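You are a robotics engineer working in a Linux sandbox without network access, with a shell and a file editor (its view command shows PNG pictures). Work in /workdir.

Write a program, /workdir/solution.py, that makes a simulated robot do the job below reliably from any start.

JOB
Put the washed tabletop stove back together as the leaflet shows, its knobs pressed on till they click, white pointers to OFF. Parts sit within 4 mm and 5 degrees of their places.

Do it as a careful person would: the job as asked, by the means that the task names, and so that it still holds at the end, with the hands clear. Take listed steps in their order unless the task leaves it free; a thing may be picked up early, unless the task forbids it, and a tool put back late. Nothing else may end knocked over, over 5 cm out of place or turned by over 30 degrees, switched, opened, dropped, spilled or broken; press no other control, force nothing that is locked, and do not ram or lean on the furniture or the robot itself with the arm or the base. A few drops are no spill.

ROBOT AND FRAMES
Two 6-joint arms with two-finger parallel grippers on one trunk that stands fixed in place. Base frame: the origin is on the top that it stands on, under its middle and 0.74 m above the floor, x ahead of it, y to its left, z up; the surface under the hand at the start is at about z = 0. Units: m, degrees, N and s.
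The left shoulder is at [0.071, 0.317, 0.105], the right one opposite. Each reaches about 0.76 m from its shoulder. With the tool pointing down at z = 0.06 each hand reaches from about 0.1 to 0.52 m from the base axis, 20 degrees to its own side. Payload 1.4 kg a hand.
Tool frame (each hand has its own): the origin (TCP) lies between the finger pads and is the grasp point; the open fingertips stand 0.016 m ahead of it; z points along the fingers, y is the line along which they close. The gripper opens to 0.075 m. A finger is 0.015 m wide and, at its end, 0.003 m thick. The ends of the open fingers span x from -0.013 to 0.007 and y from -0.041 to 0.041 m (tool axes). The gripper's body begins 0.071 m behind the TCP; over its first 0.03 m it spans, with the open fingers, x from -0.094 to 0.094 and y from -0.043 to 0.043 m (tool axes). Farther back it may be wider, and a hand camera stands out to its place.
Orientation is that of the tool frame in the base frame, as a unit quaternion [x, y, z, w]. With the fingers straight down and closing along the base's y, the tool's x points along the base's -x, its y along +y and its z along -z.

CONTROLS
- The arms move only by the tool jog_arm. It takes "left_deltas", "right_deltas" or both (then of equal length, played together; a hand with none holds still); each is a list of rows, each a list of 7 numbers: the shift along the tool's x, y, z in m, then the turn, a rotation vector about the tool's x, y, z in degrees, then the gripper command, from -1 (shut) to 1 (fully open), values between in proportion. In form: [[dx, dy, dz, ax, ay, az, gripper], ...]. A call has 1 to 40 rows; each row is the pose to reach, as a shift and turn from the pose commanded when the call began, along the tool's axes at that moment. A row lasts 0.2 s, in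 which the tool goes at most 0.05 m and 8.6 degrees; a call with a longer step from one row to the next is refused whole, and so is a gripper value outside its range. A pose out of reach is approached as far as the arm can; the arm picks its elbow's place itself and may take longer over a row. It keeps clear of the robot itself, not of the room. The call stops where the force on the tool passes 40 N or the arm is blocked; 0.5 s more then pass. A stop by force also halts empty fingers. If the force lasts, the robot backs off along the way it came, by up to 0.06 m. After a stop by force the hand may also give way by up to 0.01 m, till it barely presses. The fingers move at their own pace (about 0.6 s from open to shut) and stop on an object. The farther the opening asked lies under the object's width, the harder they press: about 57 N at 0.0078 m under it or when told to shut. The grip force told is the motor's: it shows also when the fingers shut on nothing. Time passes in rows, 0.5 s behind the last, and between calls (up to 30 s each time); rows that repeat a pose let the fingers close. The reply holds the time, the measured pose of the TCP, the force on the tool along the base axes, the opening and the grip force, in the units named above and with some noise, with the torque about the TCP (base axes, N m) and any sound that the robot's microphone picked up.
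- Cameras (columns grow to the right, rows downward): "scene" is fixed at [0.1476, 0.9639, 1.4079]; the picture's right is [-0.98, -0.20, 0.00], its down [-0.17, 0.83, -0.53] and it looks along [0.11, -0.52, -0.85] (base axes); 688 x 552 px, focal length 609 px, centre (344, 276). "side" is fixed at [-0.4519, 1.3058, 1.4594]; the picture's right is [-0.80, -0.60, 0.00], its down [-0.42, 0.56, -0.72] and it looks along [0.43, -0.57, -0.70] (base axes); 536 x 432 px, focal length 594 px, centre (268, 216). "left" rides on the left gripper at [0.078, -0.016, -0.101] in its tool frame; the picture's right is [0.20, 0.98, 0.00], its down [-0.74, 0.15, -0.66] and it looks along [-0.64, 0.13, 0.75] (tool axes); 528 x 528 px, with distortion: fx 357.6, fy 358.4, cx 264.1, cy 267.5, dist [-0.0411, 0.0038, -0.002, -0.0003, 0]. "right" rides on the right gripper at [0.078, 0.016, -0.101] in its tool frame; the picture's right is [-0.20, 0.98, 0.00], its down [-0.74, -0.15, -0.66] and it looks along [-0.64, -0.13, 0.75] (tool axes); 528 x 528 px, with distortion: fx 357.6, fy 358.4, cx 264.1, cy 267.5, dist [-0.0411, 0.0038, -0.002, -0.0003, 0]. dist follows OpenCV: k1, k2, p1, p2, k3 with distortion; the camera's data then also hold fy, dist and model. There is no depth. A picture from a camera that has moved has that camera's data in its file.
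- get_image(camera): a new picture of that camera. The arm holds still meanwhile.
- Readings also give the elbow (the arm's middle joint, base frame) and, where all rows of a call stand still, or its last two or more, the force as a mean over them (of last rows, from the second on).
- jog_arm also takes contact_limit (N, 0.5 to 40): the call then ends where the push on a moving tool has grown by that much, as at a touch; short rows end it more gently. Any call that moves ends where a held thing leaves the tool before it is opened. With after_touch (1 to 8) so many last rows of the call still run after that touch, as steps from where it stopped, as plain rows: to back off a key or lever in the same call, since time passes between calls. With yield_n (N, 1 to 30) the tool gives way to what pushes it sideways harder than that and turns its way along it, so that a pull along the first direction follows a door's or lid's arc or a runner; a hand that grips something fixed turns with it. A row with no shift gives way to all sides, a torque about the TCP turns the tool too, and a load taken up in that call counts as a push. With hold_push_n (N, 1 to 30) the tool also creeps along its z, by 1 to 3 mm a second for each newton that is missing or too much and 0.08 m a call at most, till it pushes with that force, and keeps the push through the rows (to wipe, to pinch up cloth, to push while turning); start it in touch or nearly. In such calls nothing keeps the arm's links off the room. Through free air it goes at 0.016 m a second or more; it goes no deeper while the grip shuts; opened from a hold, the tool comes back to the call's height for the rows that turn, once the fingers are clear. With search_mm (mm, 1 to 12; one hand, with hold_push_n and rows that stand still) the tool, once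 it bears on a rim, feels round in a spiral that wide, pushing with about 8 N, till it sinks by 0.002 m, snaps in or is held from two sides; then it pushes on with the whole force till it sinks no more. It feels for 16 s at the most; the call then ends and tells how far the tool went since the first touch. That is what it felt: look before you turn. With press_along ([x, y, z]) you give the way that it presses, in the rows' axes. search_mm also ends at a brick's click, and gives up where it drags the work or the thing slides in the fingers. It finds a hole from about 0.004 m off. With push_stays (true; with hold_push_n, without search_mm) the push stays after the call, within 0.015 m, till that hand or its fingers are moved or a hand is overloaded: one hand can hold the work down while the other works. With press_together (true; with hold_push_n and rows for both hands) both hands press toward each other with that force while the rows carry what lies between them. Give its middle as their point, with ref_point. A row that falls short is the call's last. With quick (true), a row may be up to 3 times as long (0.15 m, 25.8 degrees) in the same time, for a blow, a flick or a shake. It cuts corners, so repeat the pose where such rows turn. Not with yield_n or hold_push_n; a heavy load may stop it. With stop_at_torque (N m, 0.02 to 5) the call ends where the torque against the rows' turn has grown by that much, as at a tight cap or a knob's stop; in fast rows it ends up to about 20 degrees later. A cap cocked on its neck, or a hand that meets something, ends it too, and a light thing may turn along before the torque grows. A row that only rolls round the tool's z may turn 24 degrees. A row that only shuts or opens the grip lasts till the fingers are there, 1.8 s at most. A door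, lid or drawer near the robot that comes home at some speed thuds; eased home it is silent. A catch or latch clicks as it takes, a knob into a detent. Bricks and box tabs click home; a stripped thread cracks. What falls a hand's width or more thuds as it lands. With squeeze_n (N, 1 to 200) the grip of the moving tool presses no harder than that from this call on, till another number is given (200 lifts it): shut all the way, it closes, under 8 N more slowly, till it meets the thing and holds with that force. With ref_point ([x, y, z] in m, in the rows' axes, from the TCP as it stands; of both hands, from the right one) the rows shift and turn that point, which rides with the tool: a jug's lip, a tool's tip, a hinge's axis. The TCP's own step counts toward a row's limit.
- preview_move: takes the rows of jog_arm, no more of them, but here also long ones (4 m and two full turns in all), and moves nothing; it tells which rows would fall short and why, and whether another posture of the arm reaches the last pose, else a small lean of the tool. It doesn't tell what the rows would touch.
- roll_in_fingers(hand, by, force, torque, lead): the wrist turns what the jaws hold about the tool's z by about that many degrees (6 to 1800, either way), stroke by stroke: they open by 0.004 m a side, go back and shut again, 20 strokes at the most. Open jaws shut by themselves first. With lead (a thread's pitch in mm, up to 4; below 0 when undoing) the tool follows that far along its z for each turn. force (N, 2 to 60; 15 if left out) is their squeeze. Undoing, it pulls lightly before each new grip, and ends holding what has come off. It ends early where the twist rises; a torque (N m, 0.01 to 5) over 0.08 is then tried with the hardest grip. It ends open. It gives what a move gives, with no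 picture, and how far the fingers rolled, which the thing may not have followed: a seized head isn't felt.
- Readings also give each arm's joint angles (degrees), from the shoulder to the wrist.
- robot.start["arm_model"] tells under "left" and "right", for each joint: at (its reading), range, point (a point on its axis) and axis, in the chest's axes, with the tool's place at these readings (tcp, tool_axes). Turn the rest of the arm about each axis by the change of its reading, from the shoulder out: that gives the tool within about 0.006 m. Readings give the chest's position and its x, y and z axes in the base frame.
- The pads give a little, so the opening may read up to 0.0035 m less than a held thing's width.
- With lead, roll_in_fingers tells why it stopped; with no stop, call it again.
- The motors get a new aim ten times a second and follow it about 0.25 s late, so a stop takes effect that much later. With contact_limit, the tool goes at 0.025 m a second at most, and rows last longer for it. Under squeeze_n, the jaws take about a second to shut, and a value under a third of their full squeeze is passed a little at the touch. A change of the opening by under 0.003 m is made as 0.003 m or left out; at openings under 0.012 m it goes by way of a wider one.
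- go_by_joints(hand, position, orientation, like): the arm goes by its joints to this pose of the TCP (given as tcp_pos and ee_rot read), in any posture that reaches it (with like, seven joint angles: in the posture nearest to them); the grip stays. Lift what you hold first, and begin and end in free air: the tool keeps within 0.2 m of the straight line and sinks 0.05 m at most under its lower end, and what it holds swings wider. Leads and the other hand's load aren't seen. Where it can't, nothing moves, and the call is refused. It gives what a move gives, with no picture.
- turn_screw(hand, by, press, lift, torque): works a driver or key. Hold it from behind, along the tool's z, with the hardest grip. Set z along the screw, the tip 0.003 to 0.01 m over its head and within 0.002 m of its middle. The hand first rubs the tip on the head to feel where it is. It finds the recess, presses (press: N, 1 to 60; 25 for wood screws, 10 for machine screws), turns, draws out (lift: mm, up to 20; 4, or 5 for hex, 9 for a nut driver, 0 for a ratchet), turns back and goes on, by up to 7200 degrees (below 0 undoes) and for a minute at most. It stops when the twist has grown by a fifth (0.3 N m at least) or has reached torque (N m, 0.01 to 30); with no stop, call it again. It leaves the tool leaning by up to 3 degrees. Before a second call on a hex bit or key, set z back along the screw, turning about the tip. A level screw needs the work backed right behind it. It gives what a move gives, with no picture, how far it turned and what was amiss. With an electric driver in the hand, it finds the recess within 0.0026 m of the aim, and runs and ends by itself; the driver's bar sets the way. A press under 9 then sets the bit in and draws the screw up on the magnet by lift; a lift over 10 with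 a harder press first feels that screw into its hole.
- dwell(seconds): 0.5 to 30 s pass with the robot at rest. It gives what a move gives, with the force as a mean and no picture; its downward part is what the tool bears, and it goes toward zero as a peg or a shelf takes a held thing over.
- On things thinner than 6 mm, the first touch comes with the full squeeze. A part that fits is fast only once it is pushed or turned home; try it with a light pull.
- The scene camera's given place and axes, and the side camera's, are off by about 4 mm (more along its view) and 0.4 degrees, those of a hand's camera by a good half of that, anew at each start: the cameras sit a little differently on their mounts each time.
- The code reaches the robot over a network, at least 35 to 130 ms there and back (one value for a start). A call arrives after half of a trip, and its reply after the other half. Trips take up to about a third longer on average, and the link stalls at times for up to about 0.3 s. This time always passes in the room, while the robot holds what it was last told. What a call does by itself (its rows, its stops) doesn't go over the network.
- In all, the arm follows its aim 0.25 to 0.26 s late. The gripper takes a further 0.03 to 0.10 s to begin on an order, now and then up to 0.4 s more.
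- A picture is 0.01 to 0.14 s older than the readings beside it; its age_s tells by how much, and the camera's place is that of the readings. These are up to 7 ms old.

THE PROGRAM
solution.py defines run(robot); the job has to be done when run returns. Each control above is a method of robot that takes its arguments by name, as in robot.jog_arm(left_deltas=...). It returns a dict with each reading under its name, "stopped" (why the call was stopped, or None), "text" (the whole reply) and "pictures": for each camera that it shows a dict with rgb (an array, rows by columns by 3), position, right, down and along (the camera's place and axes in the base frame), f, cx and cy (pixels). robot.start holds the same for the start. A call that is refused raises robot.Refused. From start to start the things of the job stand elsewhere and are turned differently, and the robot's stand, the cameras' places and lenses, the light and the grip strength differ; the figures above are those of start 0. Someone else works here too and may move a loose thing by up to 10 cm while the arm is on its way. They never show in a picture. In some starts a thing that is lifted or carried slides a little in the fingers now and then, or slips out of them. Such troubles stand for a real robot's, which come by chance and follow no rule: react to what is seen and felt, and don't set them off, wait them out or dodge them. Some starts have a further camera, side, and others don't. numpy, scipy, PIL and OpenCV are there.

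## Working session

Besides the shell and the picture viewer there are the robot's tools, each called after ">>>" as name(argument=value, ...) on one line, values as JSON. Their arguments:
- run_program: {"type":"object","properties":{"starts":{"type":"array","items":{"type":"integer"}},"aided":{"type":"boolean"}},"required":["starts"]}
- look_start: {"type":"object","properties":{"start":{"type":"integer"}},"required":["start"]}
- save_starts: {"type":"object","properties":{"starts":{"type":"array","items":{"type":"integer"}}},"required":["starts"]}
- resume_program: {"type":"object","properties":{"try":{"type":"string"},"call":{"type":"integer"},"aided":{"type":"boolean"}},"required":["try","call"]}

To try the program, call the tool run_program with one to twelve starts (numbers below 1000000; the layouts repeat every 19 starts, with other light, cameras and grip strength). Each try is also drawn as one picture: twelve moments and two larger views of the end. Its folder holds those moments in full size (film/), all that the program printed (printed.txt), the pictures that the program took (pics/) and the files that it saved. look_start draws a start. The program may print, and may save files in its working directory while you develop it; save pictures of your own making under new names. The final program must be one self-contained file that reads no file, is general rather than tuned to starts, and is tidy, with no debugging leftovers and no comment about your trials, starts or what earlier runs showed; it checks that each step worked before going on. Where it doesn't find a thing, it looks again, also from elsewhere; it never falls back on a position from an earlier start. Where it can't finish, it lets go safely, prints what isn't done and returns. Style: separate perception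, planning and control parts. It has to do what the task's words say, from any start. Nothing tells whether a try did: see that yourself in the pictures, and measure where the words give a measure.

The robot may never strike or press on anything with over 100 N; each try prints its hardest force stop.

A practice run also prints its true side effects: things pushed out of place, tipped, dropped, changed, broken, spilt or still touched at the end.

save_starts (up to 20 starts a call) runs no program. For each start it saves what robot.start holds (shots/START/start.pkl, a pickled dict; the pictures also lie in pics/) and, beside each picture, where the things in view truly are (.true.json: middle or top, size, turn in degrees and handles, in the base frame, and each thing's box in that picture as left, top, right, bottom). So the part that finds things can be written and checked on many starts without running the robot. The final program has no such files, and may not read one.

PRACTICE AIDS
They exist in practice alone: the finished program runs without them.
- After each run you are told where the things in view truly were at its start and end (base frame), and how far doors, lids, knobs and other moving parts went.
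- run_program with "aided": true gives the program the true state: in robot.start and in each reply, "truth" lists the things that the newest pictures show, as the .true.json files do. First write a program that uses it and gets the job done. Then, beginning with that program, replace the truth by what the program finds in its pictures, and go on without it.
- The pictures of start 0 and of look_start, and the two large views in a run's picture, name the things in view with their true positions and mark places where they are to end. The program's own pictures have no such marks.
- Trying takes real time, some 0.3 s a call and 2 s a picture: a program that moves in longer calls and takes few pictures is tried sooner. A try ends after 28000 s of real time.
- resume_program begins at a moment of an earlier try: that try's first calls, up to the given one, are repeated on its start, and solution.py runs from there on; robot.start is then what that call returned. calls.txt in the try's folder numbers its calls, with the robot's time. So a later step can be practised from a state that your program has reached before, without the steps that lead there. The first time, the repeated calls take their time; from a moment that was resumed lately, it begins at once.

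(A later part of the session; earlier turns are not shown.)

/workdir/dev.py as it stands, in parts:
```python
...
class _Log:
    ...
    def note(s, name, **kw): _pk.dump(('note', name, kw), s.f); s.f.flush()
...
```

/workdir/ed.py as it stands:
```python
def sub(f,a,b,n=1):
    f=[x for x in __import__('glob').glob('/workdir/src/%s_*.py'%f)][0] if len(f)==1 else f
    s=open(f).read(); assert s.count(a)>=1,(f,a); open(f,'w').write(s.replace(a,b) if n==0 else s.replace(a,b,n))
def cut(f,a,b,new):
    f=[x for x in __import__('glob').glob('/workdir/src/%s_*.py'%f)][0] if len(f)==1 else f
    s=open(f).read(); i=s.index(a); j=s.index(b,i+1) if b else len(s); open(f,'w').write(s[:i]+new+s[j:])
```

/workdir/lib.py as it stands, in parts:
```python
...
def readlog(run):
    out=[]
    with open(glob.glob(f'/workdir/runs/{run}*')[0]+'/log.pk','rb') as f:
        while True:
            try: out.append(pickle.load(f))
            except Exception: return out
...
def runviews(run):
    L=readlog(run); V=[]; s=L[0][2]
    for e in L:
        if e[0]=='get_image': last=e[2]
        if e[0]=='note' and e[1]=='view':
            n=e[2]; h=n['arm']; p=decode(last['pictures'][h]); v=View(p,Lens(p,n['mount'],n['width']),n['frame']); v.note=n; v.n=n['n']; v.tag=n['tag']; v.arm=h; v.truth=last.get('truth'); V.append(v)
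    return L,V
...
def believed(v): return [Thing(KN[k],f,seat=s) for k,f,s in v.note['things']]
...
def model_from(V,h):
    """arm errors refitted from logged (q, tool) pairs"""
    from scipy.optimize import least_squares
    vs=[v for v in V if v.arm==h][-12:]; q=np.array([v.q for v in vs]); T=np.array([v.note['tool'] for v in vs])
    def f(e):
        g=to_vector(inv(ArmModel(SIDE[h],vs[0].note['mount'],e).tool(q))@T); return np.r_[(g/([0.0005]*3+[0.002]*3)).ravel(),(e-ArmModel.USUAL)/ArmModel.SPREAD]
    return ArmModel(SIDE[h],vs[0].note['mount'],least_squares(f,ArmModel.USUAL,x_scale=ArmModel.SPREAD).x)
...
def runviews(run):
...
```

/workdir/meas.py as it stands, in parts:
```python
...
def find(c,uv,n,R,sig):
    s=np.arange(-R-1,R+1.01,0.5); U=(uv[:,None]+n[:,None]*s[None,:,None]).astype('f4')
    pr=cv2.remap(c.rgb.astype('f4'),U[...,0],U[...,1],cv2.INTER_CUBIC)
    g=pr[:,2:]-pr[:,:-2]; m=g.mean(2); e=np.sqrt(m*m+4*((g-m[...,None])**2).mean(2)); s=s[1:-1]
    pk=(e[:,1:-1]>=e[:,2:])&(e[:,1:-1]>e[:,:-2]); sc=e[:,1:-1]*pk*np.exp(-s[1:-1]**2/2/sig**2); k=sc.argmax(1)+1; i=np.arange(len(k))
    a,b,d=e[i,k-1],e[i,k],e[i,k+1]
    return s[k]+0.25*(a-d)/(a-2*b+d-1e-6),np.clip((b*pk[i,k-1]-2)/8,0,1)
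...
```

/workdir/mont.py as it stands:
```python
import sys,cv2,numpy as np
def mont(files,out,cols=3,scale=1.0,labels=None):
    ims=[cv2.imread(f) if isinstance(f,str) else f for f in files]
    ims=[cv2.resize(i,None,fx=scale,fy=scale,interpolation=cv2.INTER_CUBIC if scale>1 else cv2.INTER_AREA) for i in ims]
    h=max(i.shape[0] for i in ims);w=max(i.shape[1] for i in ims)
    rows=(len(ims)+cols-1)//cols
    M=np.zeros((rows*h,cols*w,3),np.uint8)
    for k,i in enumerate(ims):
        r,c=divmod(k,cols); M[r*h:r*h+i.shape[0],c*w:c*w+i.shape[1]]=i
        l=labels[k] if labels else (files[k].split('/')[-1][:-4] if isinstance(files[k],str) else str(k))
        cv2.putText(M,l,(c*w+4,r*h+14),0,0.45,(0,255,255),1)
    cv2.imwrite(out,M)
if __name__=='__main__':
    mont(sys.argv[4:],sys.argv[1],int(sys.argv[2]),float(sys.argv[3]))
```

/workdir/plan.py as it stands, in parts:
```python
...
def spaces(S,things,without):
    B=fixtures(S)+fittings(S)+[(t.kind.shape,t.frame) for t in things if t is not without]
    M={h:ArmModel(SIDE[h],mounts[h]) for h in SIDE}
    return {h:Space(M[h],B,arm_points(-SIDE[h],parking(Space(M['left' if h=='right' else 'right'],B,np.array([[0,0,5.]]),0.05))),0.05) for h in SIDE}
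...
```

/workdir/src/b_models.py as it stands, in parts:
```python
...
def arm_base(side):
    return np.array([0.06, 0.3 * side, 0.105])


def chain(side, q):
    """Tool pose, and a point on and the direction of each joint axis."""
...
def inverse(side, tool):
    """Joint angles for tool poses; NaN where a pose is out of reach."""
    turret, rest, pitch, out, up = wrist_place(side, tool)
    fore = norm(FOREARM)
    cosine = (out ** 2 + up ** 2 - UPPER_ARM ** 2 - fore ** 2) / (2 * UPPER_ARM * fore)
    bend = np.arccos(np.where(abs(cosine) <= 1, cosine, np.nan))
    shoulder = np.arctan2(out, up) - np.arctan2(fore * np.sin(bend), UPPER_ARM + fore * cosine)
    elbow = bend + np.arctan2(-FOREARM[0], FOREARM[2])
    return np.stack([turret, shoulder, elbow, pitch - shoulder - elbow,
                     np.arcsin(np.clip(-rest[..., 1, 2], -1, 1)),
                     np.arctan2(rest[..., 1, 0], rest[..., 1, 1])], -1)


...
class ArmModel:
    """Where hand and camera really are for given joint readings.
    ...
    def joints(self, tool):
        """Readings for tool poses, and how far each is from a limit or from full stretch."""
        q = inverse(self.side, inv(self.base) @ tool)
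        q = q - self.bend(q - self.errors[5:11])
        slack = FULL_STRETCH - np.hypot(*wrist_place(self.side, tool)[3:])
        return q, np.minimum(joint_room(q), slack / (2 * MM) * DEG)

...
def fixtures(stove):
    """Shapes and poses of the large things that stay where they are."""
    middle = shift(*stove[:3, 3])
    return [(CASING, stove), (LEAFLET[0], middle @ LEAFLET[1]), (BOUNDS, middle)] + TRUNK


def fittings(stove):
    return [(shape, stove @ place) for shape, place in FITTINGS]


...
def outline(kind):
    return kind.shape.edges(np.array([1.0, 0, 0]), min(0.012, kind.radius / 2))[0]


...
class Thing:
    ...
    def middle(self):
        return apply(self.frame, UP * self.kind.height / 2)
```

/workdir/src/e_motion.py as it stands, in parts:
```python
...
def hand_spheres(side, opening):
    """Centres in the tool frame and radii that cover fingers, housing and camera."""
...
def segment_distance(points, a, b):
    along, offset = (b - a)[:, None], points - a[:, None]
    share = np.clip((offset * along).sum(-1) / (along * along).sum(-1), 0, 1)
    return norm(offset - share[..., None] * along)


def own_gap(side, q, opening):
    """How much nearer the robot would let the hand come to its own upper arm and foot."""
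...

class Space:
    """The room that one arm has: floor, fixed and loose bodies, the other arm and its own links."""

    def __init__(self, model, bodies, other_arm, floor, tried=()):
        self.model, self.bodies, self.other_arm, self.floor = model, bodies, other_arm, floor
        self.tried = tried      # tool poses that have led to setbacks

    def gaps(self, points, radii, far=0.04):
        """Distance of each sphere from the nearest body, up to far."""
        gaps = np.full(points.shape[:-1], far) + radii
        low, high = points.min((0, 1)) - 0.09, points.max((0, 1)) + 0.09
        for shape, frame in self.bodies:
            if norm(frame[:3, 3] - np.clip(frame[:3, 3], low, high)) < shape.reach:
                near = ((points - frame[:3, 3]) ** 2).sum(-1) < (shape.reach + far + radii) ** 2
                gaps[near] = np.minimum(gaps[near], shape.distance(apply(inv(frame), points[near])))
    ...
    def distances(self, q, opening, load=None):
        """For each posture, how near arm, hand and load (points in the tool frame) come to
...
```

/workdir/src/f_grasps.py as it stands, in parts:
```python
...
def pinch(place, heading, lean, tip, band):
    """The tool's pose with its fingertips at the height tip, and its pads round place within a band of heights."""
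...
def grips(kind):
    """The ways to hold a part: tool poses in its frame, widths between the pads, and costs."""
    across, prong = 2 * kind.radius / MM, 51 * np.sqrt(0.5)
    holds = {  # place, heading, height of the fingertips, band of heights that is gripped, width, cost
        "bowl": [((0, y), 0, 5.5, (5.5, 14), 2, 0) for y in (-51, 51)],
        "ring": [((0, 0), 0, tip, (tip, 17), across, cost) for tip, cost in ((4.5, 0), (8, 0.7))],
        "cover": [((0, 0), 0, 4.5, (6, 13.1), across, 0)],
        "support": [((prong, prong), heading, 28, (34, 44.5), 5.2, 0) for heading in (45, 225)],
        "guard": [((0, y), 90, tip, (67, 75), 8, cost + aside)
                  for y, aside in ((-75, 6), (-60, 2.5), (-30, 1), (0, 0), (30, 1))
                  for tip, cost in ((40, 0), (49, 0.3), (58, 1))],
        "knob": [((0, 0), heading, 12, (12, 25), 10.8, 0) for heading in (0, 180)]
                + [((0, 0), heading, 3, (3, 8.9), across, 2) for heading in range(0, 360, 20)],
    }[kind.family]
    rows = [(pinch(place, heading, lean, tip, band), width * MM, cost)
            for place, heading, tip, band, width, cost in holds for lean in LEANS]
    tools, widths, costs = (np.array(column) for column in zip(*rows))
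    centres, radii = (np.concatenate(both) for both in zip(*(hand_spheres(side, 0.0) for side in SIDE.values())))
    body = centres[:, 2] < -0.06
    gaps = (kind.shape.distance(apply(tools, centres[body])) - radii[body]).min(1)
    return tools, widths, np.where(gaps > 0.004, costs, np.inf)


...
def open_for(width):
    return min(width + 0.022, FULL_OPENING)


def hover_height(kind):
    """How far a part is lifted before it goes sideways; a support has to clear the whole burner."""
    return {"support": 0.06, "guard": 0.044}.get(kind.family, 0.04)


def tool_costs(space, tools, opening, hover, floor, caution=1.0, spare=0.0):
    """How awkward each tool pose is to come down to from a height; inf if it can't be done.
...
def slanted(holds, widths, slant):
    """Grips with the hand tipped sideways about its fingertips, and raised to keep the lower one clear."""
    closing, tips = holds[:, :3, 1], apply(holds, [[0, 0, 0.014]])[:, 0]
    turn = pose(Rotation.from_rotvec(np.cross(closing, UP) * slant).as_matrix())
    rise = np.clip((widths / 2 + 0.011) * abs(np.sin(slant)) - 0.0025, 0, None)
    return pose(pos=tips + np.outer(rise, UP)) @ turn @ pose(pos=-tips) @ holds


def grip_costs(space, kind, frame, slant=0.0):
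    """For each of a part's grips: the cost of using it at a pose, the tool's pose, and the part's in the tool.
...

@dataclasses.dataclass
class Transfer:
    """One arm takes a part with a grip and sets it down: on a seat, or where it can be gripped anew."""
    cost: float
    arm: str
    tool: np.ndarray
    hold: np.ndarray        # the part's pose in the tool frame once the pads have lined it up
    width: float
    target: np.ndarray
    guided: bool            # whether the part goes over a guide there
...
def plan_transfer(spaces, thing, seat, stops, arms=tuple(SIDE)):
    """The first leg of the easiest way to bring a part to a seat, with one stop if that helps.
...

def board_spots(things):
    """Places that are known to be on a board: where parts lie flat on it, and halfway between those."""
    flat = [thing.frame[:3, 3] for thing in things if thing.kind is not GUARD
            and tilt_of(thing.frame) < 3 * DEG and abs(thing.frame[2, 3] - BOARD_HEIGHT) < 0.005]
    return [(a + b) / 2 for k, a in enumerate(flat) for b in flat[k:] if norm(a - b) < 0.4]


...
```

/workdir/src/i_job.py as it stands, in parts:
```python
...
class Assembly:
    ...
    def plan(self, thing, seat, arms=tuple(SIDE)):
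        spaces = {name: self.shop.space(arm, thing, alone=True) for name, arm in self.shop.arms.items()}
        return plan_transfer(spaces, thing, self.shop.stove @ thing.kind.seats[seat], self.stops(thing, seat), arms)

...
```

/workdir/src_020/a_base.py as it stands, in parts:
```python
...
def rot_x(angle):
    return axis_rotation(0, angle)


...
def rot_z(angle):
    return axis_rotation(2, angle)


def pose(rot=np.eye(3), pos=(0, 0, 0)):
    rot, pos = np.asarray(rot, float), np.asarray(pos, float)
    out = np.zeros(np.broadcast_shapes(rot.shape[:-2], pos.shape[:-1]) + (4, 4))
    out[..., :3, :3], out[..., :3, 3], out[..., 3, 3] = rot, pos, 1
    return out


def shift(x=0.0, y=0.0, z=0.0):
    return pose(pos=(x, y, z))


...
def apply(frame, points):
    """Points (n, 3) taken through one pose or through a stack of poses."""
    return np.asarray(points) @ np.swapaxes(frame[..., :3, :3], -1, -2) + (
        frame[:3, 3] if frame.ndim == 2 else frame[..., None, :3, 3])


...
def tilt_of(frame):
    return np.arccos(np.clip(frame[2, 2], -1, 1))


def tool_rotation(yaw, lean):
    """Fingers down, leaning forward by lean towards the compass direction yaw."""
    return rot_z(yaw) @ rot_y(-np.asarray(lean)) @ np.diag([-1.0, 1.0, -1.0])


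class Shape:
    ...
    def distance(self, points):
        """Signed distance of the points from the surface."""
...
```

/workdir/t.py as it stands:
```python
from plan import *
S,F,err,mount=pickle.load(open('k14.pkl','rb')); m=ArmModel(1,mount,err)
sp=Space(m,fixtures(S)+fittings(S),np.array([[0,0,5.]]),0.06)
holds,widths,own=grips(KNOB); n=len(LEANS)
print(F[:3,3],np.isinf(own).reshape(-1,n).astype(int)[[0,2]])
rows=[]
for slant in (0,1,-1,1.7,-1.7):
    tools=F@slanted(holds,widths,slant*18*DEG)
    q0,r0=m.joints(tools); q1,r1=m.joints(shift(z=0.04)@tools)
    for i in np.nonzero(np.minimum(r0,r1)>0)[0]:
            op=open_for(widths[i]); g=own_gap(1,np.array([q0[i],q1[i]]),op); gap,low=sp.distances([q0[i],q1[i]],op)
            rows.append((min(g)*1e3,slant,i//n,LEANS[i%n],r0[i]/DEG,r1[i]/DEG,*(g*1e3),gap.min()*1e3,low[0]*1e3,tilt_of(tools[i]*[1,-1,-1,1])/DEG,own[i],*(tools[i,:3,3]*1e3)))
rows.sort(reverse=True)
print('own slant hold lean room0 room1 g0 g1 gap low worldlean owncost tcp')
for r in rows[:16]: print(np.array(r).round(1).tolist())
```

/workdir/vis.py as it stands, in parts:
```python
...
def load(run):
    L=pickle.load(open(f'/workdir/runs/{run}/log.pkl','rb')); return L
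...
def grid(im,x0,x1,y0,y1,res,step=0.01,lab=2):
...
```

```bash
cd /workdir; export OMP_NUM_THREADS=1; cat > e1.py <<'E'
from ed import *
sub('f','''                + [((0, 0), heading, 3, (3, 8.9)''','''                + [((0, 0), heading, 12, (12, 25), 29.2, 1.5) for heading in (90, 270)]
                + [((0, 0), heading, 3, (3, 8.9)''')
E
python3 e1.py; python3 t.py
```

```text
[0.14 0.35 0.01] [[0 0 0 0 0 0 0 0 0 0 0 0 0 0 0 0]
 [0 0 0 0 0 0 0 0 0 0 0 0 0 0 0 0]]
own slant hold lean room0 room1 g0 g1 gap low worldlean owncost tcp
[2.9, -1.0, 9.0, -55.0, 16.7, 6.2, 5.4, 2.9, 2.9, 1.0, 35.9, 2.0, 127.9, 354.2, 28.9]
[0.2, -1.0, 9.0, -45.0, 18.6, 7.8, 3.8, 0.2, 0.2, 0.8, 30.3, 2.0, 126.9, 354.4, 28.8]
[0.2, -1.7, 10.0, -55.0, 10.5, 0.6, 0.2, 0.8, 0.2, -4.3, 51.2, 2.0, 123.3, 356.0, 31.7]
[-2.1, -1.0, 10.0, -55.0, 14.7, 4.5, -2.1, -1.4, -2.1, -7.6, 44.8, 2.0, 126.6, 354.9, 28.2]
[-2.3, -1.7, 10.0, -45.0, 12.2, 1.9, -2.3, -0.9, -2.3, -1.3, 48.4, 2.0, 122.1, 356.2, 31.3]
[-3.2, -1.7, 9.0, -45.0, 13.9, 3.4, 2.2, -3.2, -3.2, 1.5, 38.7, 2.0, 124.0, 356.2, 32.3]
[-3.4, -1.0, 2.0, -55.0, 15.4, 4.9, 4.2, -3.4, -3.4, 11.9, 32.2, 1.5, 125.9, 354.1, 37.6]
[-3.5, -1.7, 9.0, -55.0, 12.6, 2.4, 3.5, -3.5, -3.5, 1.8, 42.0, 2.0, 125.0, 355.6, 32.7]
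[-3.6, -1.0, 8.0, -55.0, 18.7, 7.9, 2.8, -3.6, -3.6, 5.1, 29.4, 2.0, 128.9, 353.0, 29.5]
[-3.9, -1.0, 10.0, -45.0, 17.0, 6.4, -3.9, -1.7, -3.9, -2.5, 39.9, 2.0, 125.5, 354.8, 28.0]
[-5.1, -1.7, 8.0, -55.0, 14.9, 4.3, -1.5, -5.1, -5.1, 5.2, 34.6, 2.0, 126.5, 354.6, 33.5]
[-5.3, -1.0, 9.0, -35.0, 19.5, 8.7, -5.3, -3.6, -5.3, 1.8, 27.2, 2.0, 125.6, 354.6, 29.4]
[-5.4, -1.0, 2.0, -45.0, 17.0, 6.3, -3.5, -5.4, -5.4, 11.5, 25.9, 1.5, 124.5, 354.3, 37.3]
[-6.0, -1.7, 9.0, -35.0, 14.3, 3.6, -5.5, -6.0, -6.0, 2.4, 37.5, 2.0, 122.7, 356.7, 32.8]
[-7.2, -1.0, 8.0, -45.0, 20.2, 9.4, -5.8, -7.2, -7.2, 4.9, 22.2, 2.0, 128.0, 353.5, 29.4]
[-7.4, -1.7, 8.0, -45.0, 15.8, 5.1, -5.1, -7.4, -7.4, 5.0, 29.9, 2.0, 125.7, 355.5, 33.3]
```

```bash
cd /workdir; export OMP_NUM_THREADS=1; cat > t2.py <<'E'
from plan import *
S,F,err,mount=pickle.load(open('k14.pkl','rb')); m=ArmModel(1,mount,err); print(F[:3,3]*1e3, err[:5]*1e3)
def detail(q,op):
    tool,j,_=chain(1,q[None]); c,r=hand_spheres(1,round(op,3)); p=apply(tool,c)
    u=(segment_distance(p,j[:,1],j[:,2])-np.where(c[:,0]>0.03,0.037,0.047)-r)[0]; f=(FOOT.distance(p-arm_base(1))-0.026-r)[0]
    return 'upper %.0f %s foot %.0f %s tcp %s'%(u.min()*1e3,(c[u.argmin()]*1e3).round(),f.min()*1e3,(c[f.argmin()]*1e3).round(),(tool[0,:3,3]*1e3).round())
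holds,widths,own=grips(KNOB); n=len(LEANS)
for k in (2*n,2*n+1,9*n):
  for slant in (0,-1):
    T=F@slanted(holds,widths,slant*18*DEG)[k]
    for h in (0,0.02,0.04):
        q,r=m.joints(shift(z=h)@T); print(k//n,LEANS[k%n],slant,h,(q/DEG).round(),detail(q,open_for(widths[k])))
B=pickle.load(open('o5.pkl','rb'))
print('boundary samples limited by foot')
out=[]
for name,op,q in B:
    side=SIDE[name]; tool,j,_=chain(side,q[None]); c,r=hand_spheres(side,round(op,3)); p=apply(tool,c)
    u=(segment_distance(p,j[:,1],j[:,2])-np.where(c[:,0]>0.03,0.037,0.047)-r)[0]; f=(FOOT.distance(p-arm_base(side))-0.026-r)[0]
    out.append((min(u.min(),f.min())*1e3,f.min()<u.min(),*(c[(f if f.min()<u.min() else u).argmin()]*1e3)))
out=np.array(out)
for foot in (0,1):
  for name,sel in (('tip',out[:,4]>0),('mid',(out[:,4]<=0)&(out[:,4]>-35)),('root',(out[:,4]<=-35)&(out[:,4]>-80)),('housing',(out[:,4]<=-80)&(out[:,2]<30)),('cam',out[:,2]>30)):
    s=sel&(out[:,1]==foot)
    if s.any(): print('foot' if foot else 'upper',name,s.sum(),np.percentile(out[s,0],[0,25,50,75,100]).round())
E
python3 t2.py
```

```text
[136.3  350.39   8.26] [  6.62   4.29  -0.92   2.98 -22.37]
2 -55 0 0 [ 26.  -1. 139.  69.  -2.  22.] upper -11 [ 87. -30. -90.] foot 6 [ 6. 27. 16.] tcp [121. 354.  31.]
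2 -55 0 0.02 [ 26.  -3. 136.  74.  -2.  22.] upper -9 [ 87. -30. -90.] foot 6 [ 6. 27. 16.] tcp [122. 354.  51.]
2 -55 0 0.04 [ 26.  -6. 133.  80.  -2.  22.] upper -6 [ 87. -30. -90.] foot 8 [ 6. 27. 16.] tcp [122. 354.  71.]
2 -55 -1 0 [ 32.   2. 137.  73.   5.  42.] upper 5 [  6. -44. -40.] foot 4 [  6. -27.  16.] tcp [119. 356.  34.]
2 -55 -1 0.02 [ 32.  -1. 134.  78.   5.  42.] upper 1 [  6. -40. -30.] foot 5 [  6. -26.  16.] tcp [119. 356.  54.]
2 -55 -1 0.04 [ 32.  -3. 131.  83.   5.  42.] upper -3 [  6. -30.   0.] foot 9 [ 6. 26. 16.] tcp [120. 356.  74.]
2 -45 0 0 [ 29. -12. 143.  67.   0.  25.] upper -13 [ 87. -30. -90.] foot 8 [ 6. 27. 16.] tcp [121. 355.  31.]
2 -45 0 0.02 [ 29. -14. 139.  72.   0.  25.] upper -11 [ 87. -30. -90.] foot 8 [ 6. 27. 16.] tcp [121. 355.  51.]
2 -45 0 0.04 [ 29. -16. 136.  77.   0.  25.] upper -7 [ 87. -30. -90.] foot 9 [ 6. 27. 16.] tcp [122. 355.  71.]
2 -45 -1 0 [ 38.  -7. 140.  71.   8.  47.] upper -3 [  6. -50. -55.] foot 5 [  6. -27.  16.] tcp [118. 357.  34.]
2 -45 -1 0.02 [ 38.  -9. 137.  76.   8.  47.] upper -5 [  6. -40. -30.] foot 6 [  6. -27.  16.] tcp [118. 357.  54.]
2 -45 -1 0.04 [ 38. -11. 133.  82.   8.  46.] upper -5 [  6. -36. -20.] foot 10 [ 6. 26. 16.] tcp [119. 357.  74.]
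9 -55 0 0 [ 34.   4. 138.  67.   2.  23.] upper -11 [ 87. -30. -90.] foot 3 [ 6. 29. 16.] tcp [123. 354.  22.]
9 -55 0 0.02 [ 34.   1. 136.  73.   2.  23.] upper -9 [ 87. -30. -90.] foot 4 [ 6. 29. 16.] tcp [123. 354.  42.]
9 -55 0 0.04 [ 34.  -1. 133.  78.   2.  23.] upper -6 [ 87. -30. -90.] foot 4 [ 6. 29. 16.] tcp [124. 354.  62.]
9 -55 -1 0 [ 40.   7. 136.  71.   9.  43.] upper 12 [  6. -46. -40.] foot 5 [ 6. 29. 16.] tcp [120. 356.  25.]
9 -55 -1 0.02 [ 39.   4. 134.  77.   9.  43.] upper 7 [  6. -42. -30.] foot 6 [ 6. 29. 16.] tcp [120. 356.  45.]
9 -55 -1 0.04 [ 39.   1. 131.  82.   9.  43.] upper 3 [  6. -34. -10.] foot 6 [ 6. 29. 16.] tcp [120. 356.  65.]
boundary samples limited by foot
upper tip 16 [1. 2. 2. 3. 5.]
upper mid 36 [-3. -1. -0.  2.  3.]
upper root 188 [-8. -5. -4. -3.  4.]
upper housing 28 [-11.  -5.  -3.  -2.   2.]
upper cam 308 [-15.  -8.  -3.   0.  43.]
foot tip 259 [-25.  -7.  -3.  -0.   6.]
foot mid 100 [-21.  -4.  -3.  -0.   5.]
foot root 36 [-11.  -7.  -5.  -3.  -1.]
```

```bash
cd /workdir; export OMP_NUM_THREADS=1; cat > t.py <<'E'
from plan import *
S,F,err,mount=pickle.load(open('k14.pkl','rb')); m=ArmModel(1,mount,err)
sp=Space(m,fixtures(S)+fittings(S),np.array([[0,0,5.]]),0.06)
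rows=[]
for name,hs,tip,band,width in (('end',range(60,121,10),12,(12,25),0.0292),('skirt',range(40,161,10),3,(3,8.9),0.0322),('skirt6',range(40,161,10),6,(6,8.9),0.0322)):
  for h in hs:
    for lean in (-45,-55,-65,-75):
      for back in (0,0.004):
        H=pinch((0,0),h,lean,tip,band); H=shift(*(back*np.array([np.cos(h*DEG),np.sin(h*DEG),0])))@H
        for slant in (0,-9,-18,-27):
          T=F@slanted(H[None],np.array([width]),slant*DEG)[0]
          q,r=m.joints(np.array([T,shift(z=0.025)@T,shift(z=0.04)@T]))
          if r.min()<0: continue
          op=width+0.018; g=own_gap(1,q,op)*1e3; gap,low=sp.distances(q[:1],op)
          p=apply(T,hand_spheres(1,round(op,3))[0]); z=p[:,2]-hand_spheres(1,round(op,3))[1]
          rows.append((round(g.min(),1),name,h,lean,back,slant,g.round().tolist(),round(r.min()/DEG),round(z[p[:,0]>0.13].min()*1e3),round(low[0]*1e3)))
rows.sort(reverse=True)
for name in('end','skirt','skirt6'):
    for r in [r for r in rows if r[1]==name and r[-2]>8][:9]: print(r)
E
python3 t.py
```

```text
(np.float64(6.0), 'end', 100, -55, 0.004, -9, [6.0, 7.0, 7.0], 6, 16, 12)
(np.float64(5.1), 'end', 100, -45, 0.004, -9, [5.0, 6.0, 5.0], 8, 17, 12)
(np.float64(4.4), 'end', 90, -55, 0.004, -9, [8.0, 7.0, 4.0], 7, 18, 14)
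(np.float64(3.6), 'end', 110, -45, 0.004, -18, [4.0, 4.0, 5.0], 4, 19, 11)
(np.float64(3.0), 'end', 110, -45, 0.004, -9, [3.0, 4.0, 4.0], 7, 19, 10)
(np.float64(2.7), 'end', 100, -55, 0, -9, [3.0, 3.0, 4.0], 6, 16, 10)
(np.float64(2.2), 'end', 110, -55, 0.004, -18, [2.0, 3.0, 3.0], 3, 12, 11)
(np.float64(1.9), 'end', 100, -45, 0.004, -18, [6.0, 3.0, 2.0], 5, 17, 12)
(np.float64(1.8), 'end', 100, -55, 0.004, -18, [6.0, 7.0, 2.0], 4, 16, 13)
(np.float64(7.1), 'skirt', 90, -55, 0.004, -9, [7.0, 9.0, 8.0], 9, 9, 5)
(np.float64(4.1), 'skirt', 90, -55, 0.004, -18, [10.0, 7.0, 4.0], 7, 10, 6)
(np.float64(3.4), 'skirt', 110, -45, 0, -18, [3.0, 4.0, 4.0], 7, 9, 0)
(np.float64(2.0), 'skirt', 100, -45, 0.004, -27, [7.0, 3.0, 2.0], 4, 9, 4)
(np.float64(1.1), 'skirt', 110, -45, 0, -27, [4.0, 3.0, 1.0], 4, 9, 1)
(np.float64(0.7), 'skirt', 80, -55, 0, -9, [5.0, 3.0, 1.0], 10, 10, 5)
(np.float64(0.6), 'skirt', 90, -55, 0.004, -27, [6.0, 4.0, 1.0], 4, 10, 6)
(np.float64(0.3), 'skirt', 90, -45, 0, -9, [4.0, 1.0, 0.0], 11, 9, 3)
(np.float64(-0.1), 'skirt', 110, -45, 0, -9, [-0.0, 2.0, 3.0], 10, 9, -1)
(np.float64(5.9), 'skirt6', 100, -55, 0.004, -9, [6.0, 7.0, 7.0], 8, 9, 5)
(np.float64(4.9), 'skirt6', 90, -55, 0.004, -9, [7.0, 8.0, 5.0], 8, 11, 7)
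(np.float64(4.3), 'skirt6', 110, -45, 0.004, -18, [4.0, 5.0, 5.0], 6, 13, 4)
(np.float64(3.8), 'skirt6', 100, -45, 0.004, -9, [4.0, 6.0, 6.0], 10, 10, 5)
(np.float64(3.6), 'skirt6', 100, -55, 0.004, -18, [6.0, 7.0, 4.0], 5, 9, 6)
(np.float64(2.6), 'skirt6', 100, -45, 0, -9, [3.0, 4.0, 3.0], 10, 14, 3)
(np.float64(2.6), 'skirt6', 100, -55, 0, -9, [3.0, 3.0, 4.0], 8, 9, 4)
(np.float64(2.3), 'skirt6', 100, -45, 0.004, -18, [6.0, 3.0, 2.0], 7, 11, 6)
(np.float64(2.2), 'skirt6', 110, -45, 0.004, -27, [5.0, 4.0, 2.0], 3, 13, 5)
```

```bash
cd /workdir; export OMP_NUM_THREADS=1; cat > t2.py <<'E'
from lib import *
for run in ('020_start147','020_start139','020_start136'):
    L=readlog(run); n=0; k=0
    for e in L:
        if e[0] in('note','start','refused'): continue
        n+=1
        t=e[2].get('text','')
        if 'out of reach' in t and k<5:
            k+=1; rows=[v for kk,v in e[1].items() if kk.endswith('deltas')][0]
            print(run,n,len(rows),t[t.find('out of reach')-12:][:600].replace('\n',' / '),[kk for kk in e[2] if 'left' not in kk and 'right' not in kk] if k==1 else '')
E
python3 t2.py
```

```text
020_start147 569 11 ] / left hand out of reach, approached as far as the arm can: row 4 (row 4: the arm would meet the robot's body; short by 0.006 m and 0.0 degrees) / right_tcp_pos: [0.1241, -0.5367, 0.1999] / right_ee_rot: [0.603, 0.786, -0.086, 0.107] / right_ft_force: [0.6, 0.3, -0.2] / right_wrist_torque: [0.01, 0.04, 0.01] / right_gripper_width: 0.0749 / right_grip_force: 0.1 / right_joint angles: [-74.6, -8.3, 0.0, 94.3, 78.2, 90.4, 0.4] / right_elbow: [0.0549, -0.2829, 0.366] / left joints allow a turn about the tool's z of: [0.0, 0.0] / chest position: [0.0001, 0.0001, 0.105] / chest axes: [[1.0, 0.0, 0.0], [0.0, 1.0, 0.0], [0 ['stopped', 'text',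 'clock', 'chest position', 'chest axes', 'truth', 'pictures']
020_start147 574 11 ] / left hand out of reach, approached as far as the arm can: row 5 (row 5: the arm would meet the robot's body; short by 0.003 m and 5.0 degrees) / right_tcp_pos: [0.1242, -0.537, 0.1998] / right_ee_rot: [0.603, 0.786, -0.086, 0.107] / right_ft_force: [0.1, -0.4, 0.0] / right_wrist_torque: [0.03, 0.02, 0.01] / right_gripper_width: 0.0749 / right_grip_force: 0.0 / right_joint angles: [-74.6, -8.2, 0.0, 94.3, 78.1, 90.4, 0.4] / right_elbow: [0.0549, -0.2829, 0.366] / left joints allow a turn about the tool's z of: [10.0, 0.0] / chest position: [0.0001, 0.0001, 0.105] / chest axes: [[1.0, 0.0, 0.0], [0.0, 1.0, 0.0], [0 
020_start147 581 11 ] / left hand out of reach, approached as far as the arm can: row 4 (row 4: the arm would meet the robot's body; short by 0.006 m and 0.0 degrees) / right_tcp_pos: [0.1242, -0.5371, 0.1998] / right_ee_rot: [0.603, 0.786, -0.086, 0.107] / right_ft_force: [0.3, 1.1, 0.6] / right_wrist_torque: [0.02, 0.0, -0.01] / right_gripper_width: 0.0749 / right_grip_force: 0.1 / right_joint angles: [-74.6, -8.2, 0.0, 94.3, 78.1, 90.4, 0.4] / right_elbow: [0.0549, -0.2829, 0.366] / left joints allow a turn about the tool's z of: [0.0, 0.0] / chest position: [0.0001, 0.0001, 0.105] / chest axes: [[1.0, 0.0, 0.0], [0.0, 1.0, 0.0], [0. 
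020_start147 586 10 ] / left hand out of reach, approached as far as the arm can: row 5 (row 5: the arm would meet the robot's body; short by 0.005 m and 8.0 degrees) / right_tcp_pos: [0.1244, -0.5373, 0.1999] / right_ee_rot: [0.603, 0.786, -0.086, 0.107] / right_ft_force: [-1.1, -0.2, 0.1] / right_wrist_torque: [0.0, 0.04, -0.02] / right_gripper_width: 0.0749 / right_grip_force: 0.1 / right_joint angles: [-74.7, -8.2, 0.0, 94.3, 78.1, 90.4, 0.3] / right_elbow: [0.0549, -0.2829, 0.366] / left joints allow a turn about the tool's z of: [20.0, 0.0] / chest position: [0.0001, 0.0001, 0.105] / chest axes: [[1.0, 0.0, 0.0], [0.0, 1.0, 0.0],  
020_start147 593 11 ] / left hand out of reach, approached as far as the arm can: row 4 (row 4: the arm would meet the robot's body; short by 0.006 m and 0.0 degrees) / right_tcp_pos: [0.1244, -0.5374, 0.1998] / right_ee_rot: [0.603, 0.786, -0.086, 0.107] / right_ft_force: [0.2, 0.9, -0.7] / right_wrist_torque: [0.03, 0.01, 0.01] / right_gripper_width: 0.0749 / right_grip_force: 0.0 / right_joint angles: [-74.7, -8.2, 0.0, 94.3, 78.1, 90.4, 0.3] / right_elbow: [0.0549, -0.2829, 0.366] / left joints allow a turn about the tool's z of: [0.0, 0.0] / chest position: [0.0001, 0.0001, 0.105] / chest axes: [[1.0, 0.0, 0.0], [0.0, 1.0, 0.0], [0 
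020_start139 580 7 ] / left hand out of reach, approached as far as the arm can: row 6 (row 6: the arm would meet the robot's body; short by 0.005 m and 0.0 degrees) / right_tcp_pos: [0.2008, -0.5027, 0.1995] / right_ee_rot: [0.459, 0.878, -0.065, 0.12] / right_ft_force: [1.1, -1.4, 0.5] / right_wrist_torque: [0.01, 0.01, -0.04] / right_gripper_width: 0.0747 / right_grip_force: 0.0 / right_joint angles: [-55.1, -7.9, 0.0, 94.0, 78.2, 90.2, 0.2] / right_elbow: [0.0511, -0.2871, 0.3669] / left joints allow a turn about the tool's z of: [40.0, 0.0] / chest position: [-0.0001, -0.0001, 0.105] / chest axes: [[1.0, 0.0, 0.0], [0.0, 1.0, 0.0] ['stopped', 'text', 'clock', 'chest position', 'chest axes', 'head pan, tilt', 'truth', 'pictures']
020_start139 611 9 ] / left hand out of reach, approached as far as the arm can: row 8 (row 8: the arm would meet the robot's body; short by 0.003 m and 1.0 degrees) / right_tcp_pos: [0.2006, -0.5025, 0.1997] / right_ee_rot: [0.459, 0.878, -0.064, 0.121] / right_ft_force: [0.0, 0.4, -0.8] / right_wrist_torque: [0.03, -0.03, -0.03] / right_gripper_width: 0.0747 / right_grip_force: 0.1 / right_joint angles: [-55.1, -8.0, 0.0, 94.1, 78.1, 90.1, 0.1] / right_elbow: [0.0501, -0.2858, 0.3659] / left joints allow a turn about the tool's z of: [40.0, 0.0] / chest position: [-0.0001, -0.0001, 0.105] / chest axes: [[1.0, 0.0, 0.0], [0.0, 1.0, 0. 
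020_start139 624 37 ] / left hand out of reach, approached as far as the arm can: row 6 (row 6: the arm would meet the robot's body; short by 0.008 m and 4.0 degrees) / right_tcp_pos: [0.2007, -0.5025, 0.1998] / right_ee_rot: [0.459, 0.878, -0.064, 0.121] / right_ft_force: [1.0, -0.9, 0.8] / right_wrist_torque: [0.02, 0.02, -0.01] / right_gripper_width: 0.0747 / right_grip_force: 0.1 / right_joint angles: [-55.1, -8.1, 0.0, 94.1, 78.1, 90.1, 0.1] / right_elbow: [0.0501, -0.2858, 0.3659] / left joints allow a turn about the tool's z of: [40.0, -30.0] / chest position: [-0.0001, -0.0001, 0.105] / chest axes: [[1.0, 0.0, 0.0], [0.0, 1.0, 0 
020_start139 625 5 ] / left hand out of reach, approached as far as the arm can: row 2 (row 2: the arm would meet the robot's body; short by 0.008 m and 1.0 degrees) / right_tcp_pos: [0.2007, -0.5025, 0.1998] / right_ee_rot: [0.459, 0.878, -0.064, 0.121] / right_ft_force: [0.6, -0.7, 0.1] / right_wrist_torque: [0.0, 0.03, -0.04] / right_gripper_width: 0.0747 / right_grip_force: 0.0 / right_joint angles: [-55.1, -8.1, 0.0, 94.1, 78.1, 90.1, 0.1] / right_elbow: [0.0501, -0.2858, 0.3659] / left joints allow a turn about the tool's z of: [40.0, -30.0] / chest position: [-0.0001, -0.0001, 0.105] / chest axes: [[1.0, 0.0, 0.0], [0.0, 1.0, 0. 
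020_start139 626 5 ] / left hand out of reach, approached as far as the arm can: row 2 (row 2: the arm would meet the robot's body; short by 0.008 m and 1.0 degrees) / right_tcp_pos: [0.2007, -0.5025, 0.1998] / right_ee_rot: [0.459, 0.878, -0.064, 0.121] / right_ft_force: [0.5, -0.6, -0.7] / right_wrist_torque: [-0.01, 0.06, -0.02] / right_gripper_width: 0.0747 / right_grip_force: 0.0 / right_joint angles: [-55.1, -8.1, 0.0, 94.1, 78.1, 90.1, 0.1] / right_elbow: [0.0501, -0.2858, 0.3659] / left joints allow a turn about the tool's z of: [40.0, -30.0] / chest position: [-0.0001, -0.0001, 0.105] / chest axes: [[1.0, 0.0, 0.0], [0.0, 1.0, 
020_start136 624 4 ] / left hand out of reach, approached as far as the arm can: row 1 (row 1: the arm can't take that pose from this posture; short by 0.0 m and 3.0 degrees) / right_tcp_pos: [0.125, -0.5399, 0.199] / right_ee_rot: [0.6, 0.788, -0.083, 0.108] / right_ft_force: [1.0, 0.0, -0.4] / right_mean force: [0.43, -0.73, -0.25] / right_wrist_torque: [-0.04, 0.04, 0.0] / right_gripper_width: 0.0747 / right_grip_force: 0.1 / right_joint angles: [-74.8, -7.6, 0.0, 93.9, 77.9, 90.0, -0.3] / right_elbow: [0.056, -0.2862, 0.367] / left joints allow a turn about the tool's z of: [130.0, -110.0] / chest position: [-0.0, -0.0, 0.105] / ches ['stopped', 'text', 'clock', 'chest position', 'chest axes', 'truth', 'pictures']
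020_start136 840 24 ] / left hand out of reach, approached as far as the arm can: row 19 (row 19: the arm would meet the robot's body; short by 0.004 m and 7.0 degrees) / right_tcp_pos: [0.1252, -0.5369, 0.199] / right_ee_rot: [0.603, 0.786, -0.081, 0.11] / right_ft_force: [0.9, 2.8, -1.5] / right_wrist_torque: [0.0, -0.03, 0.0] / right_gripper_width: 0.0745 / right_grip_force: 0.0 / right_joint angles: [-74.8, -8.1, 0.0, 94.4, 78.1, 89.7, 0.2] / right_elbow: [0.0549, -0.283, 0.3659] / left joints allow a turn about the tool's z of: [10.0, -40.0] / chest position: [-0.0, -0.0, 0.105] / chest axes: [[1.0, 0.0, 0.0], [0.0, 1.0, 0.0], [0.0 
020_start136 844 11 ] / left hand out of reach, approached as far as the arm can: row 6 (row 6: the arm would meet the robot's body; short by 0.003 m and 3.0 degrees) / right_tcp_pos: [0.1251, -0.5374, 0.1994] / right_ee_rot: [0.603, 0.786, -0.082, 0.11] / right_ft_force: [0.7, 1.8, -1.6] / right_wrist_torque: [-0.01, -0.03, 0.01] / right_gripper_width: 0.0745 / right_grip_force: 0.0 / right_joint angles: [-74.9, -8.1, 0.0, 94.3, 78.1, 89.8, 0.2] / right_elbow: [0.0561, -0.283, 0.3661] / left joints allow a turn about the tool's z of: [60.0, 0.0] / chest position: [-0.0, -0.0, 0.105] / chest axes: [[1.0, 0.0, 0.0], [0.0, 1.0, 0.0], [0.0 
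020_start136 848 25 ] / left hand out of reach, approached as far as the arm can: row 24 (row 24: the arm would meet the robot's body; short by 0.009 m and 1.0 degrees) / right_tcp_pos: [0.125, -0.538, 0.2001] / right_ee_rot: [0.603, 0.785, -0.082, 0.111] / right_ft_force: [-0.8, 1.1, -1.9] / right_wrist_torque: [0.0, -0.05, -0.01] / right_gripper_width: 0.0745 / right_grip_force: 0.2 / right_joint angles: [-74.9, -8.1, 0.0, 94.1, 78.1, 89.8, 0.2] / right_elbow: [0.0559, -0.2839, 0.3659] / left joints allow a turn about the tool's z of: [0.0, -50.0] / chest position: [-0.0, -0.0, 0.105] / chest axes: [[1.0, 0.0, 0.0], [0.0, 1.0, 0.0], [ 
020_start136 852 11 ] / left hand out of reach, approached as far as the arm can: row 6 (row 6: the arm would meet the robot's body; short by 0.004 m and 4.0 degrees) / right_tcp_pos: [0.125, -0.5383, 0.2004] / right_ee_rot: [0.603, 0.785, -0.082, 0.111] / right_ft_force: [0.6, 0.3, -0.6] / right_wrist_torque: [0.04, -0.05, 0.02] / right_gripper_width: 0.0745 / right_grip_force: 0.0 / right_joint angles: [-74.9, -8.0, 0.0, 94.0, 78.1, 89.8, 0.2] / right_elbow: [0.0559, -0.2839, 0.3659] / left joints allow a turn about the tool's z of: [60.0, 0.0] / chest position: [-0.0, -0.0, 0.105] / chest axes: [[1.0, 0.0, 0.0], [0.0, 1.0, 0.0], [0.0 
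```

```bash
cd /workdir; export OMP_NUM_THREADS=1; cat > e1.py <<'E'
from ed import *
sub('f','''def board_spots(things):''','''NUDGE = 0.055


@functools.lru_cache(None)
def pokes(kind):
    """Poses from which the shut fingers push a part along x: from behind it, or from within if it is hollow."""
    tip, bore = min(kind.height / 2 / MM - 3, 8), kind.shape.tubes[:, 0].max() / MM
    tools = np.array([pinch((x, 0), heading, lean, tip, (tip, tip + 8)) for heading in (-90, 90) for lean in LEANS
                      for x in [-kind.radius / MM - 12] + [bore - 10] * int(bore > 0)])
    return np.vstack([slanted(tools, np.zeros(len(tools)), slant * DEG) for slant in (0, -15, 15, -30, 30)])


def plan_nudge(spaces, thing):
    """A push that takes a part to where it can be gripped: the arm, its tool's pose and the way; or None."""
    kind, best = thing.kind, (np.inf, None)
    hover, floor = hover_height(kind), thing.frame[2, 3]
    for name, space in spaces.items():
        crowded = dataclasses.replace(space, bodies=space.bodies + [(kind.shape, thing.frame)])
        for turn in rot_z(np.arange(0, 360, 30) * DEG):
            way, tools = NUDGE * turn[:, 0], pose(turn, np.r_[thing.middle[:2], floor]) @ pokes(kind)
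            frames = pose(pos=np.outer([0.2, 0.4, 0.6, 0.8], way)) @ thing.frame
            costs = tool_costs(crowded, tools, 0, hover, floor) + tool_costs(space, shift(*way) @ tools, 0, hover, floor)
            if np.isfinite(costs.min()) and space.gaps(apply(frames, outline(kind)), 0).min() > 0.002:
                afterwards = min((grip_costs(space, kind, frames[-1], slant)[0] + grips(kind)[2]).min()
                                 for slant in (-1, 0, 1))
                best = min(best, (costs.min() + afterwards, (name, tools[costs.argmin()], way)), key=lambda plan: plan[0])
    return best[1]


def board_spots(things):''')
sub('e','''class Space:
    """The room that one arm has: floor, fixed and loose bodies, the other arm and its own links."""

    def __init__(self, model, bodies, other_arm, floor, tried=()):
        self.model, self.bodies, self.other_arm, self.floor = model, bodies, other_arm, floor
        self.tried = tried      # tool poses that have led to setbacks
''','''@dataclasses.dataclass
class Space:
    """The room that one arm has: floor, fixed and loose bodies, the other arm and its own links."""
    model: ArmModel
    bodies: list
    other_arm: np.ndarray
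    floor: float
    tried: list = ()        # tool poses that have led to setbacks
''')
E
python3 e1.py; cat > t.py <<'E'
from plan import *
def go(run,n,kind):
    L,V=runviews(run); v=min(V,key=lambda v:abs(v.n-n)); S=v.note['stove']; th=believed(v)
    k=[t for t in th if t.kind is kind and t.seat is None][0]
    M={h:model_from(V,h) for h in SIDE}
    sp=spaces(S,th,k)
    for h in SIDE: sp[h].model=M[h]
    t0=time.time(); p=plan_nudge(sp,k)
    if p is None: print(run,n,'none'); return
    h,T,way=p; q=M[h].joints(np.array([shift(z=0.04)@T,T,shift(*way)@T,shift(z=0.04)@shift(*way)@T]))
    print(run,n,'%.0fs'%(time.time()-t0),k.middle*1e3,h,way*1e3,'tip',apply(T,[0,0,0.016])*1e3,'lean',tilt_of(T*[1,-1,-1,1])/DEG,'room',q[1]/DEG,'own',own_gap(1,q[0],0)*1e3,'gap',sp[h].distances(q[0],0)[0]*1e3)
    k.frame=shift(*(0.8*way))@k.frame
    stops=[(S@pose(rot_z(a*DEG),(-0.066,y,0)),False) for y in(-.073,.073) for a in range(0,360,45 if kind is KNOB else 360)]
    p=plan_transfer(sp,k,S@kind.seats[0],stops); print('   then',p and (p.cost,p.final,p.width,tilt_of(p.tool*[1,-1,-1,1])/DEG))
go('020_start147',567,KNOB)
for n in (143,159,199,215): go('020_start134',n,RINGS[2])
go('020_start138',214,RINGS[1])
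E
python3 t.py
```

```text
020_start147 567 2s [129.96 350.34  19.61] left [ 0. 55.  0.] tip [127.64 321.36  20.36] lean 32.10229117081967 room [ 5.93 16.83 14.85  4.73] own [ 2.35  6.49 13.34 15.63] gap [ 2.35  6.49 13.34 15.63]
   then (np.float64(5.690589976635083), False, np.float64(0.0292), np.float64(8.965128772743705))
020_start134 143 8s [551.17 253.93  16.79] left [ 0. 55.  0.] tip [552.63 217.36  19.42] lean 33.64596202145878 room [19.29 26.37 21.98 14.97] own [159.72 184.77 167.41 139.34] gap [10.25 10.25 26.56 22.92]
   then (np.float64(5.80240783701095), True, np.float64(0.047200000000000006), np.float64(12.890653407884233))
020_start134 159 4s [575.13 249.95  14.44] left [ 0. 55.  0.] tip [577.45 213.43  17.47] lean 37.70655419373305 room [26.76 33.67 29.8  22.92] own [201.89 223.08 208.41 184.91] gap [ 5.93  5.93 29.05 27.26]
   then (np.float64(6.104288114209131), True, np.float64(0.047200000000000006), np.float64(18.60802901404771))
020_start134 199 3s [591.02 225.02  11.51] left [ 0. 55.  0.] tip [593.34 227.55  14.2 ] lean 37.70655419373305 room [19.35 25.92 21.38 14.85] own [189.68 213.08 196.07 169.9 ] gap [12.36 14.66 14.67 11.3 ]
   then (np.float64(6.676866336712682), True, np.float64(0.047200000000000006), np.float64(24.179280686554623))
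020_start134 215 none
020_start138 214 7s [545.32 146.15  15.54] left [ 0. 55.  0.] tip [546.79 114.04  17.92] lean 33.64596202145878 room [22.07 29.05 30.65 23.56] own [207.82 228.52 217.81 197.87] gap [ 6.38  6.38 32.3  40.  ]
   then (np.float64(5.317503512612978), True, np.float64(0.0383), np.float64(26.570508680889763))
```

```bash
cd /workdir; export OMP_NUM_THREADS=1; cat > t2.py <<'E'
from plan import *
S,F,err,mount=pickle.load(open('k14.pkl','rb')); m=ArmModel(1,mount,err)
sp=Space(m,fixtures(S)+fittings(S)+[(KNOB.shape,F)],np.array([[0,0,5.]]),0.06)
mid=apply(F,UP*0.013); rows=[]
for a in (75,90,105):
  for h in (-60,-75,-90,-105,-120):
    for lean in (-24,-30,-35,-40,-45):
      for back in (0,4):
        H=pinch((-25,-back),h,lean,8,(8,16))
        for slant in (0,-8,8,-15,15,-22,22):
          T=pose(rot_z(a*DEG),np.r_[mid[:2],F[2,3]])@slanted(H[None],np.zeros(1),slant*DEG)[0]
          q,r=m.joints(np.array([T,shift(z=0.025)@T,shift(z=0.04)@T]))
          if r.min()<0: continue
          g=own_gap(1,q,0)*1e3; gap,low=sp.distances(q[:1],0)
          rows.append((round(g[:2].min(),1),a,h,lean,back,slant,g.round().tolist(),(r/DEG).round().tolist(),round(gap[0]*1e3),round(low[0]*1e3),(apply(T,[0,0,0.016])*1e3).round().tolist()))
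rows.sort(reverse=True)
for r in [r for r in rows if r[-2]>10][:12]: print(r)
print()
for r in [r for r in rows if r[-2]>10 and r[1]==90 and r[2]==-90][:5]: print(r)
E
python3 t2.py
```

```text
(np.float64(22.8), 105, -120, -30, 4, -22, [23.0, 23.0, 20.0], [15.0, 9.0, 5.0], 2, 16, [135.0, 328.0, 20.0])
(np.float64(20.2), 105, -120, -24, 4, -22, [24.0, 20.0, 18.0], [17.0, 10.0, 6.0], 2, 17, [136.0, 328.0, 20.0])
(np.float64(19.0), 105, -60, -30, 4, 22, [20.0, 19.0, 14.0], [15.0, 9.0, 5.0], 4, 16, [136.0, 324.0, 20.0])
(np.float64(18.9), 105, -120, -30, 0, -22, [19.0, 19.0, 16.0], [16.0, 9.0, 5.0], 2, 16, [131.0, 327.0, 20.0])
(np.float64(17.3), 105, -60, -24, 4, 22, [20.0, 17.0, 13.0], [17.0, 10.0, 6.0], 5, 17, [137.0, 324.0, 20.0])
(np.float64(16.5), 90, -120, -30, 4, -22, [19.0, 16.0, 15.0], [16.0, 9.0, 5.0], 2, 16, [129.0, 328.0, 20.0])
(np.float64(16.4), 90, -105, -30, 4, -22, [16.0, 16.0, 13.0], [16.0, 9.0, 5.0], 2, 16, [128.0, 326.0, 20.0])
(np.float64(16.2), 105, -120, -24, 0, -22, [20.0, 16.0, 14.0], [17.0, 10.0, 6.0], 2, 17, [132.0, 327.0, 20.0])
(np.float64(15.4), 105, -60, -30, 0, 22, [16.0, 15.0, 10.0], [16.0, 9.0, 5.0], 4, 16, [132.0, 323.0, 20.0])
(np.float64(13.9), 90, -120, -24, 4, -22, [18.0, 14.0, 13.0], [16.0, 10.0, 6.0], 2, 17, [130.0, 327.0, 20.0])
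(np.float64(13.6), 90, -105, -24, 4, -22, [18.0, 14.0, 12.0], [17.0, 10.0, 6.0], 1, 17, [129.0, 326.0, 20.0])
(np.float64(13.4), 105, -60, -24, 0, 22, [17.0, 13.0, 10.0], [17.0, 10.0, 6.0], 4, 17, [133.0, 323.0, 20.0])

(np.float64(8.9), 90, -90, -30, 4, -22, [9.0, 10.0, 11.0], [16.0, 9.0, 6.0], 1, 16, [128.0, 325.0, 20.0])
(np.float64(8.2), 90, -90, -30, 0, -22, [8.0, 9.0, 8.0], [16.0, 9.0, 6.0], 2, 16, [124.0, 325.0, 20.0])
(np.float64(7.2), 90, -90, -24, 4, -22, [7.0, 9.0, 10.0], [17.0, 11.0, 7.0], 1, 17, [129.0, 325.0, 20.0])
(np.float64(7.0), 90, -90, -24, 0, -22, [7.0, 9.0, 6.0], [17.0, 10.0, 6.0], 2, 17, [125.0, 325.0, 20.0])
(np.float64(-3.7), 90, -90, -30, 4, -15, [-4.0, -2.0, -0.0], [18.0, 11.0, 7.0], -4, 16, [128.0, 325.0, 19.0])
```

```bash
cd /workdir; export OMP_NUM_THREADS=1; cat > e1.py <<'E'
from ed import *
cut('f','''    tip, bore = min(kind.height / 2 / MM''','''def plan_nudge''','''    heading, lean, roll = (grid.ravel() * DEG for grid in np.meshgrid(
        np.arange(0, 360, 30), np.arange(-30, 61, 15), [-20, 0, 20]))
    rot, bore = tool_rotation(heading, lean) @ rot_x(roll), kind.shape.tubes[:, 0].max()
    return np.vstack([pose(rot, [x, 0, min(kind.height / 2, 0.011)] - 0.016 * rot[..., 2])
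                      for x in [-kind.radius - 0.014] + [bore - 0.012] * int(bore > 0)])


''')
E
python3 e1.py; python3 t.py
```

```text
020_start147 567 4s [129.96 350.34  19.61] left [ 0. 55.  0.] tip [129.96 320.34  19.26] lean 24.814216904592268 room [ 7.33 18.18 18.    7.43] own [ 5.62  7.81 19.44 21.61] gap [ 5.62  7.81 19.44 21.61]
   then (np.float64(5.690589976635083), False, np.float64(0.0292), np.float64(8.965128772743705))
020_start134 143 11s [551.17 253.93  16.79] left [47.63 27.5   0.  ] tip [518.61 235.13  17.51] lean 24.814216904592268 room [40.29 48.59 32.64 24.92] own [216.28 230.48 222.77 199.87] gap [ 7.01  6.86  9.97 22.24]
   then (np.float64(7.870946683890484), False, np.float64(0.047200000000000006), np.float64(24.594021665420538))
020_start134 159 5s [575.13 249.95  14.44] left [47.63 27.5   0.  ] tip [542.57 231.15  14.78] lean 35.531347762804174 room [49.4  57.38 34.09 26.88] own [222.69 237.52 235.84 213.36] gap [13.97 10.5  28.17 30.5 ]
   then (np.float64(8.431662976269884), False, np.float64(0.047200000000000006), np.float64(28.604679957159483))
020_start134 199 none
020_start134 215 none
020_start138 214 7s [545.32 146.15  15.54] left [27.5  47.63  0.  ] tip [528.75 117.45  16.01] lean 19.999999999999993 room [14.53 21.76 11.66  4.7 ] own [205.28 224.67 199.   175.67] gap [ 2.73  2.73 29.1  32.11]
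   then (np.float64(6.959062355802516), True, np.float64(0.0383), np.float64(16.778610493059197))
```

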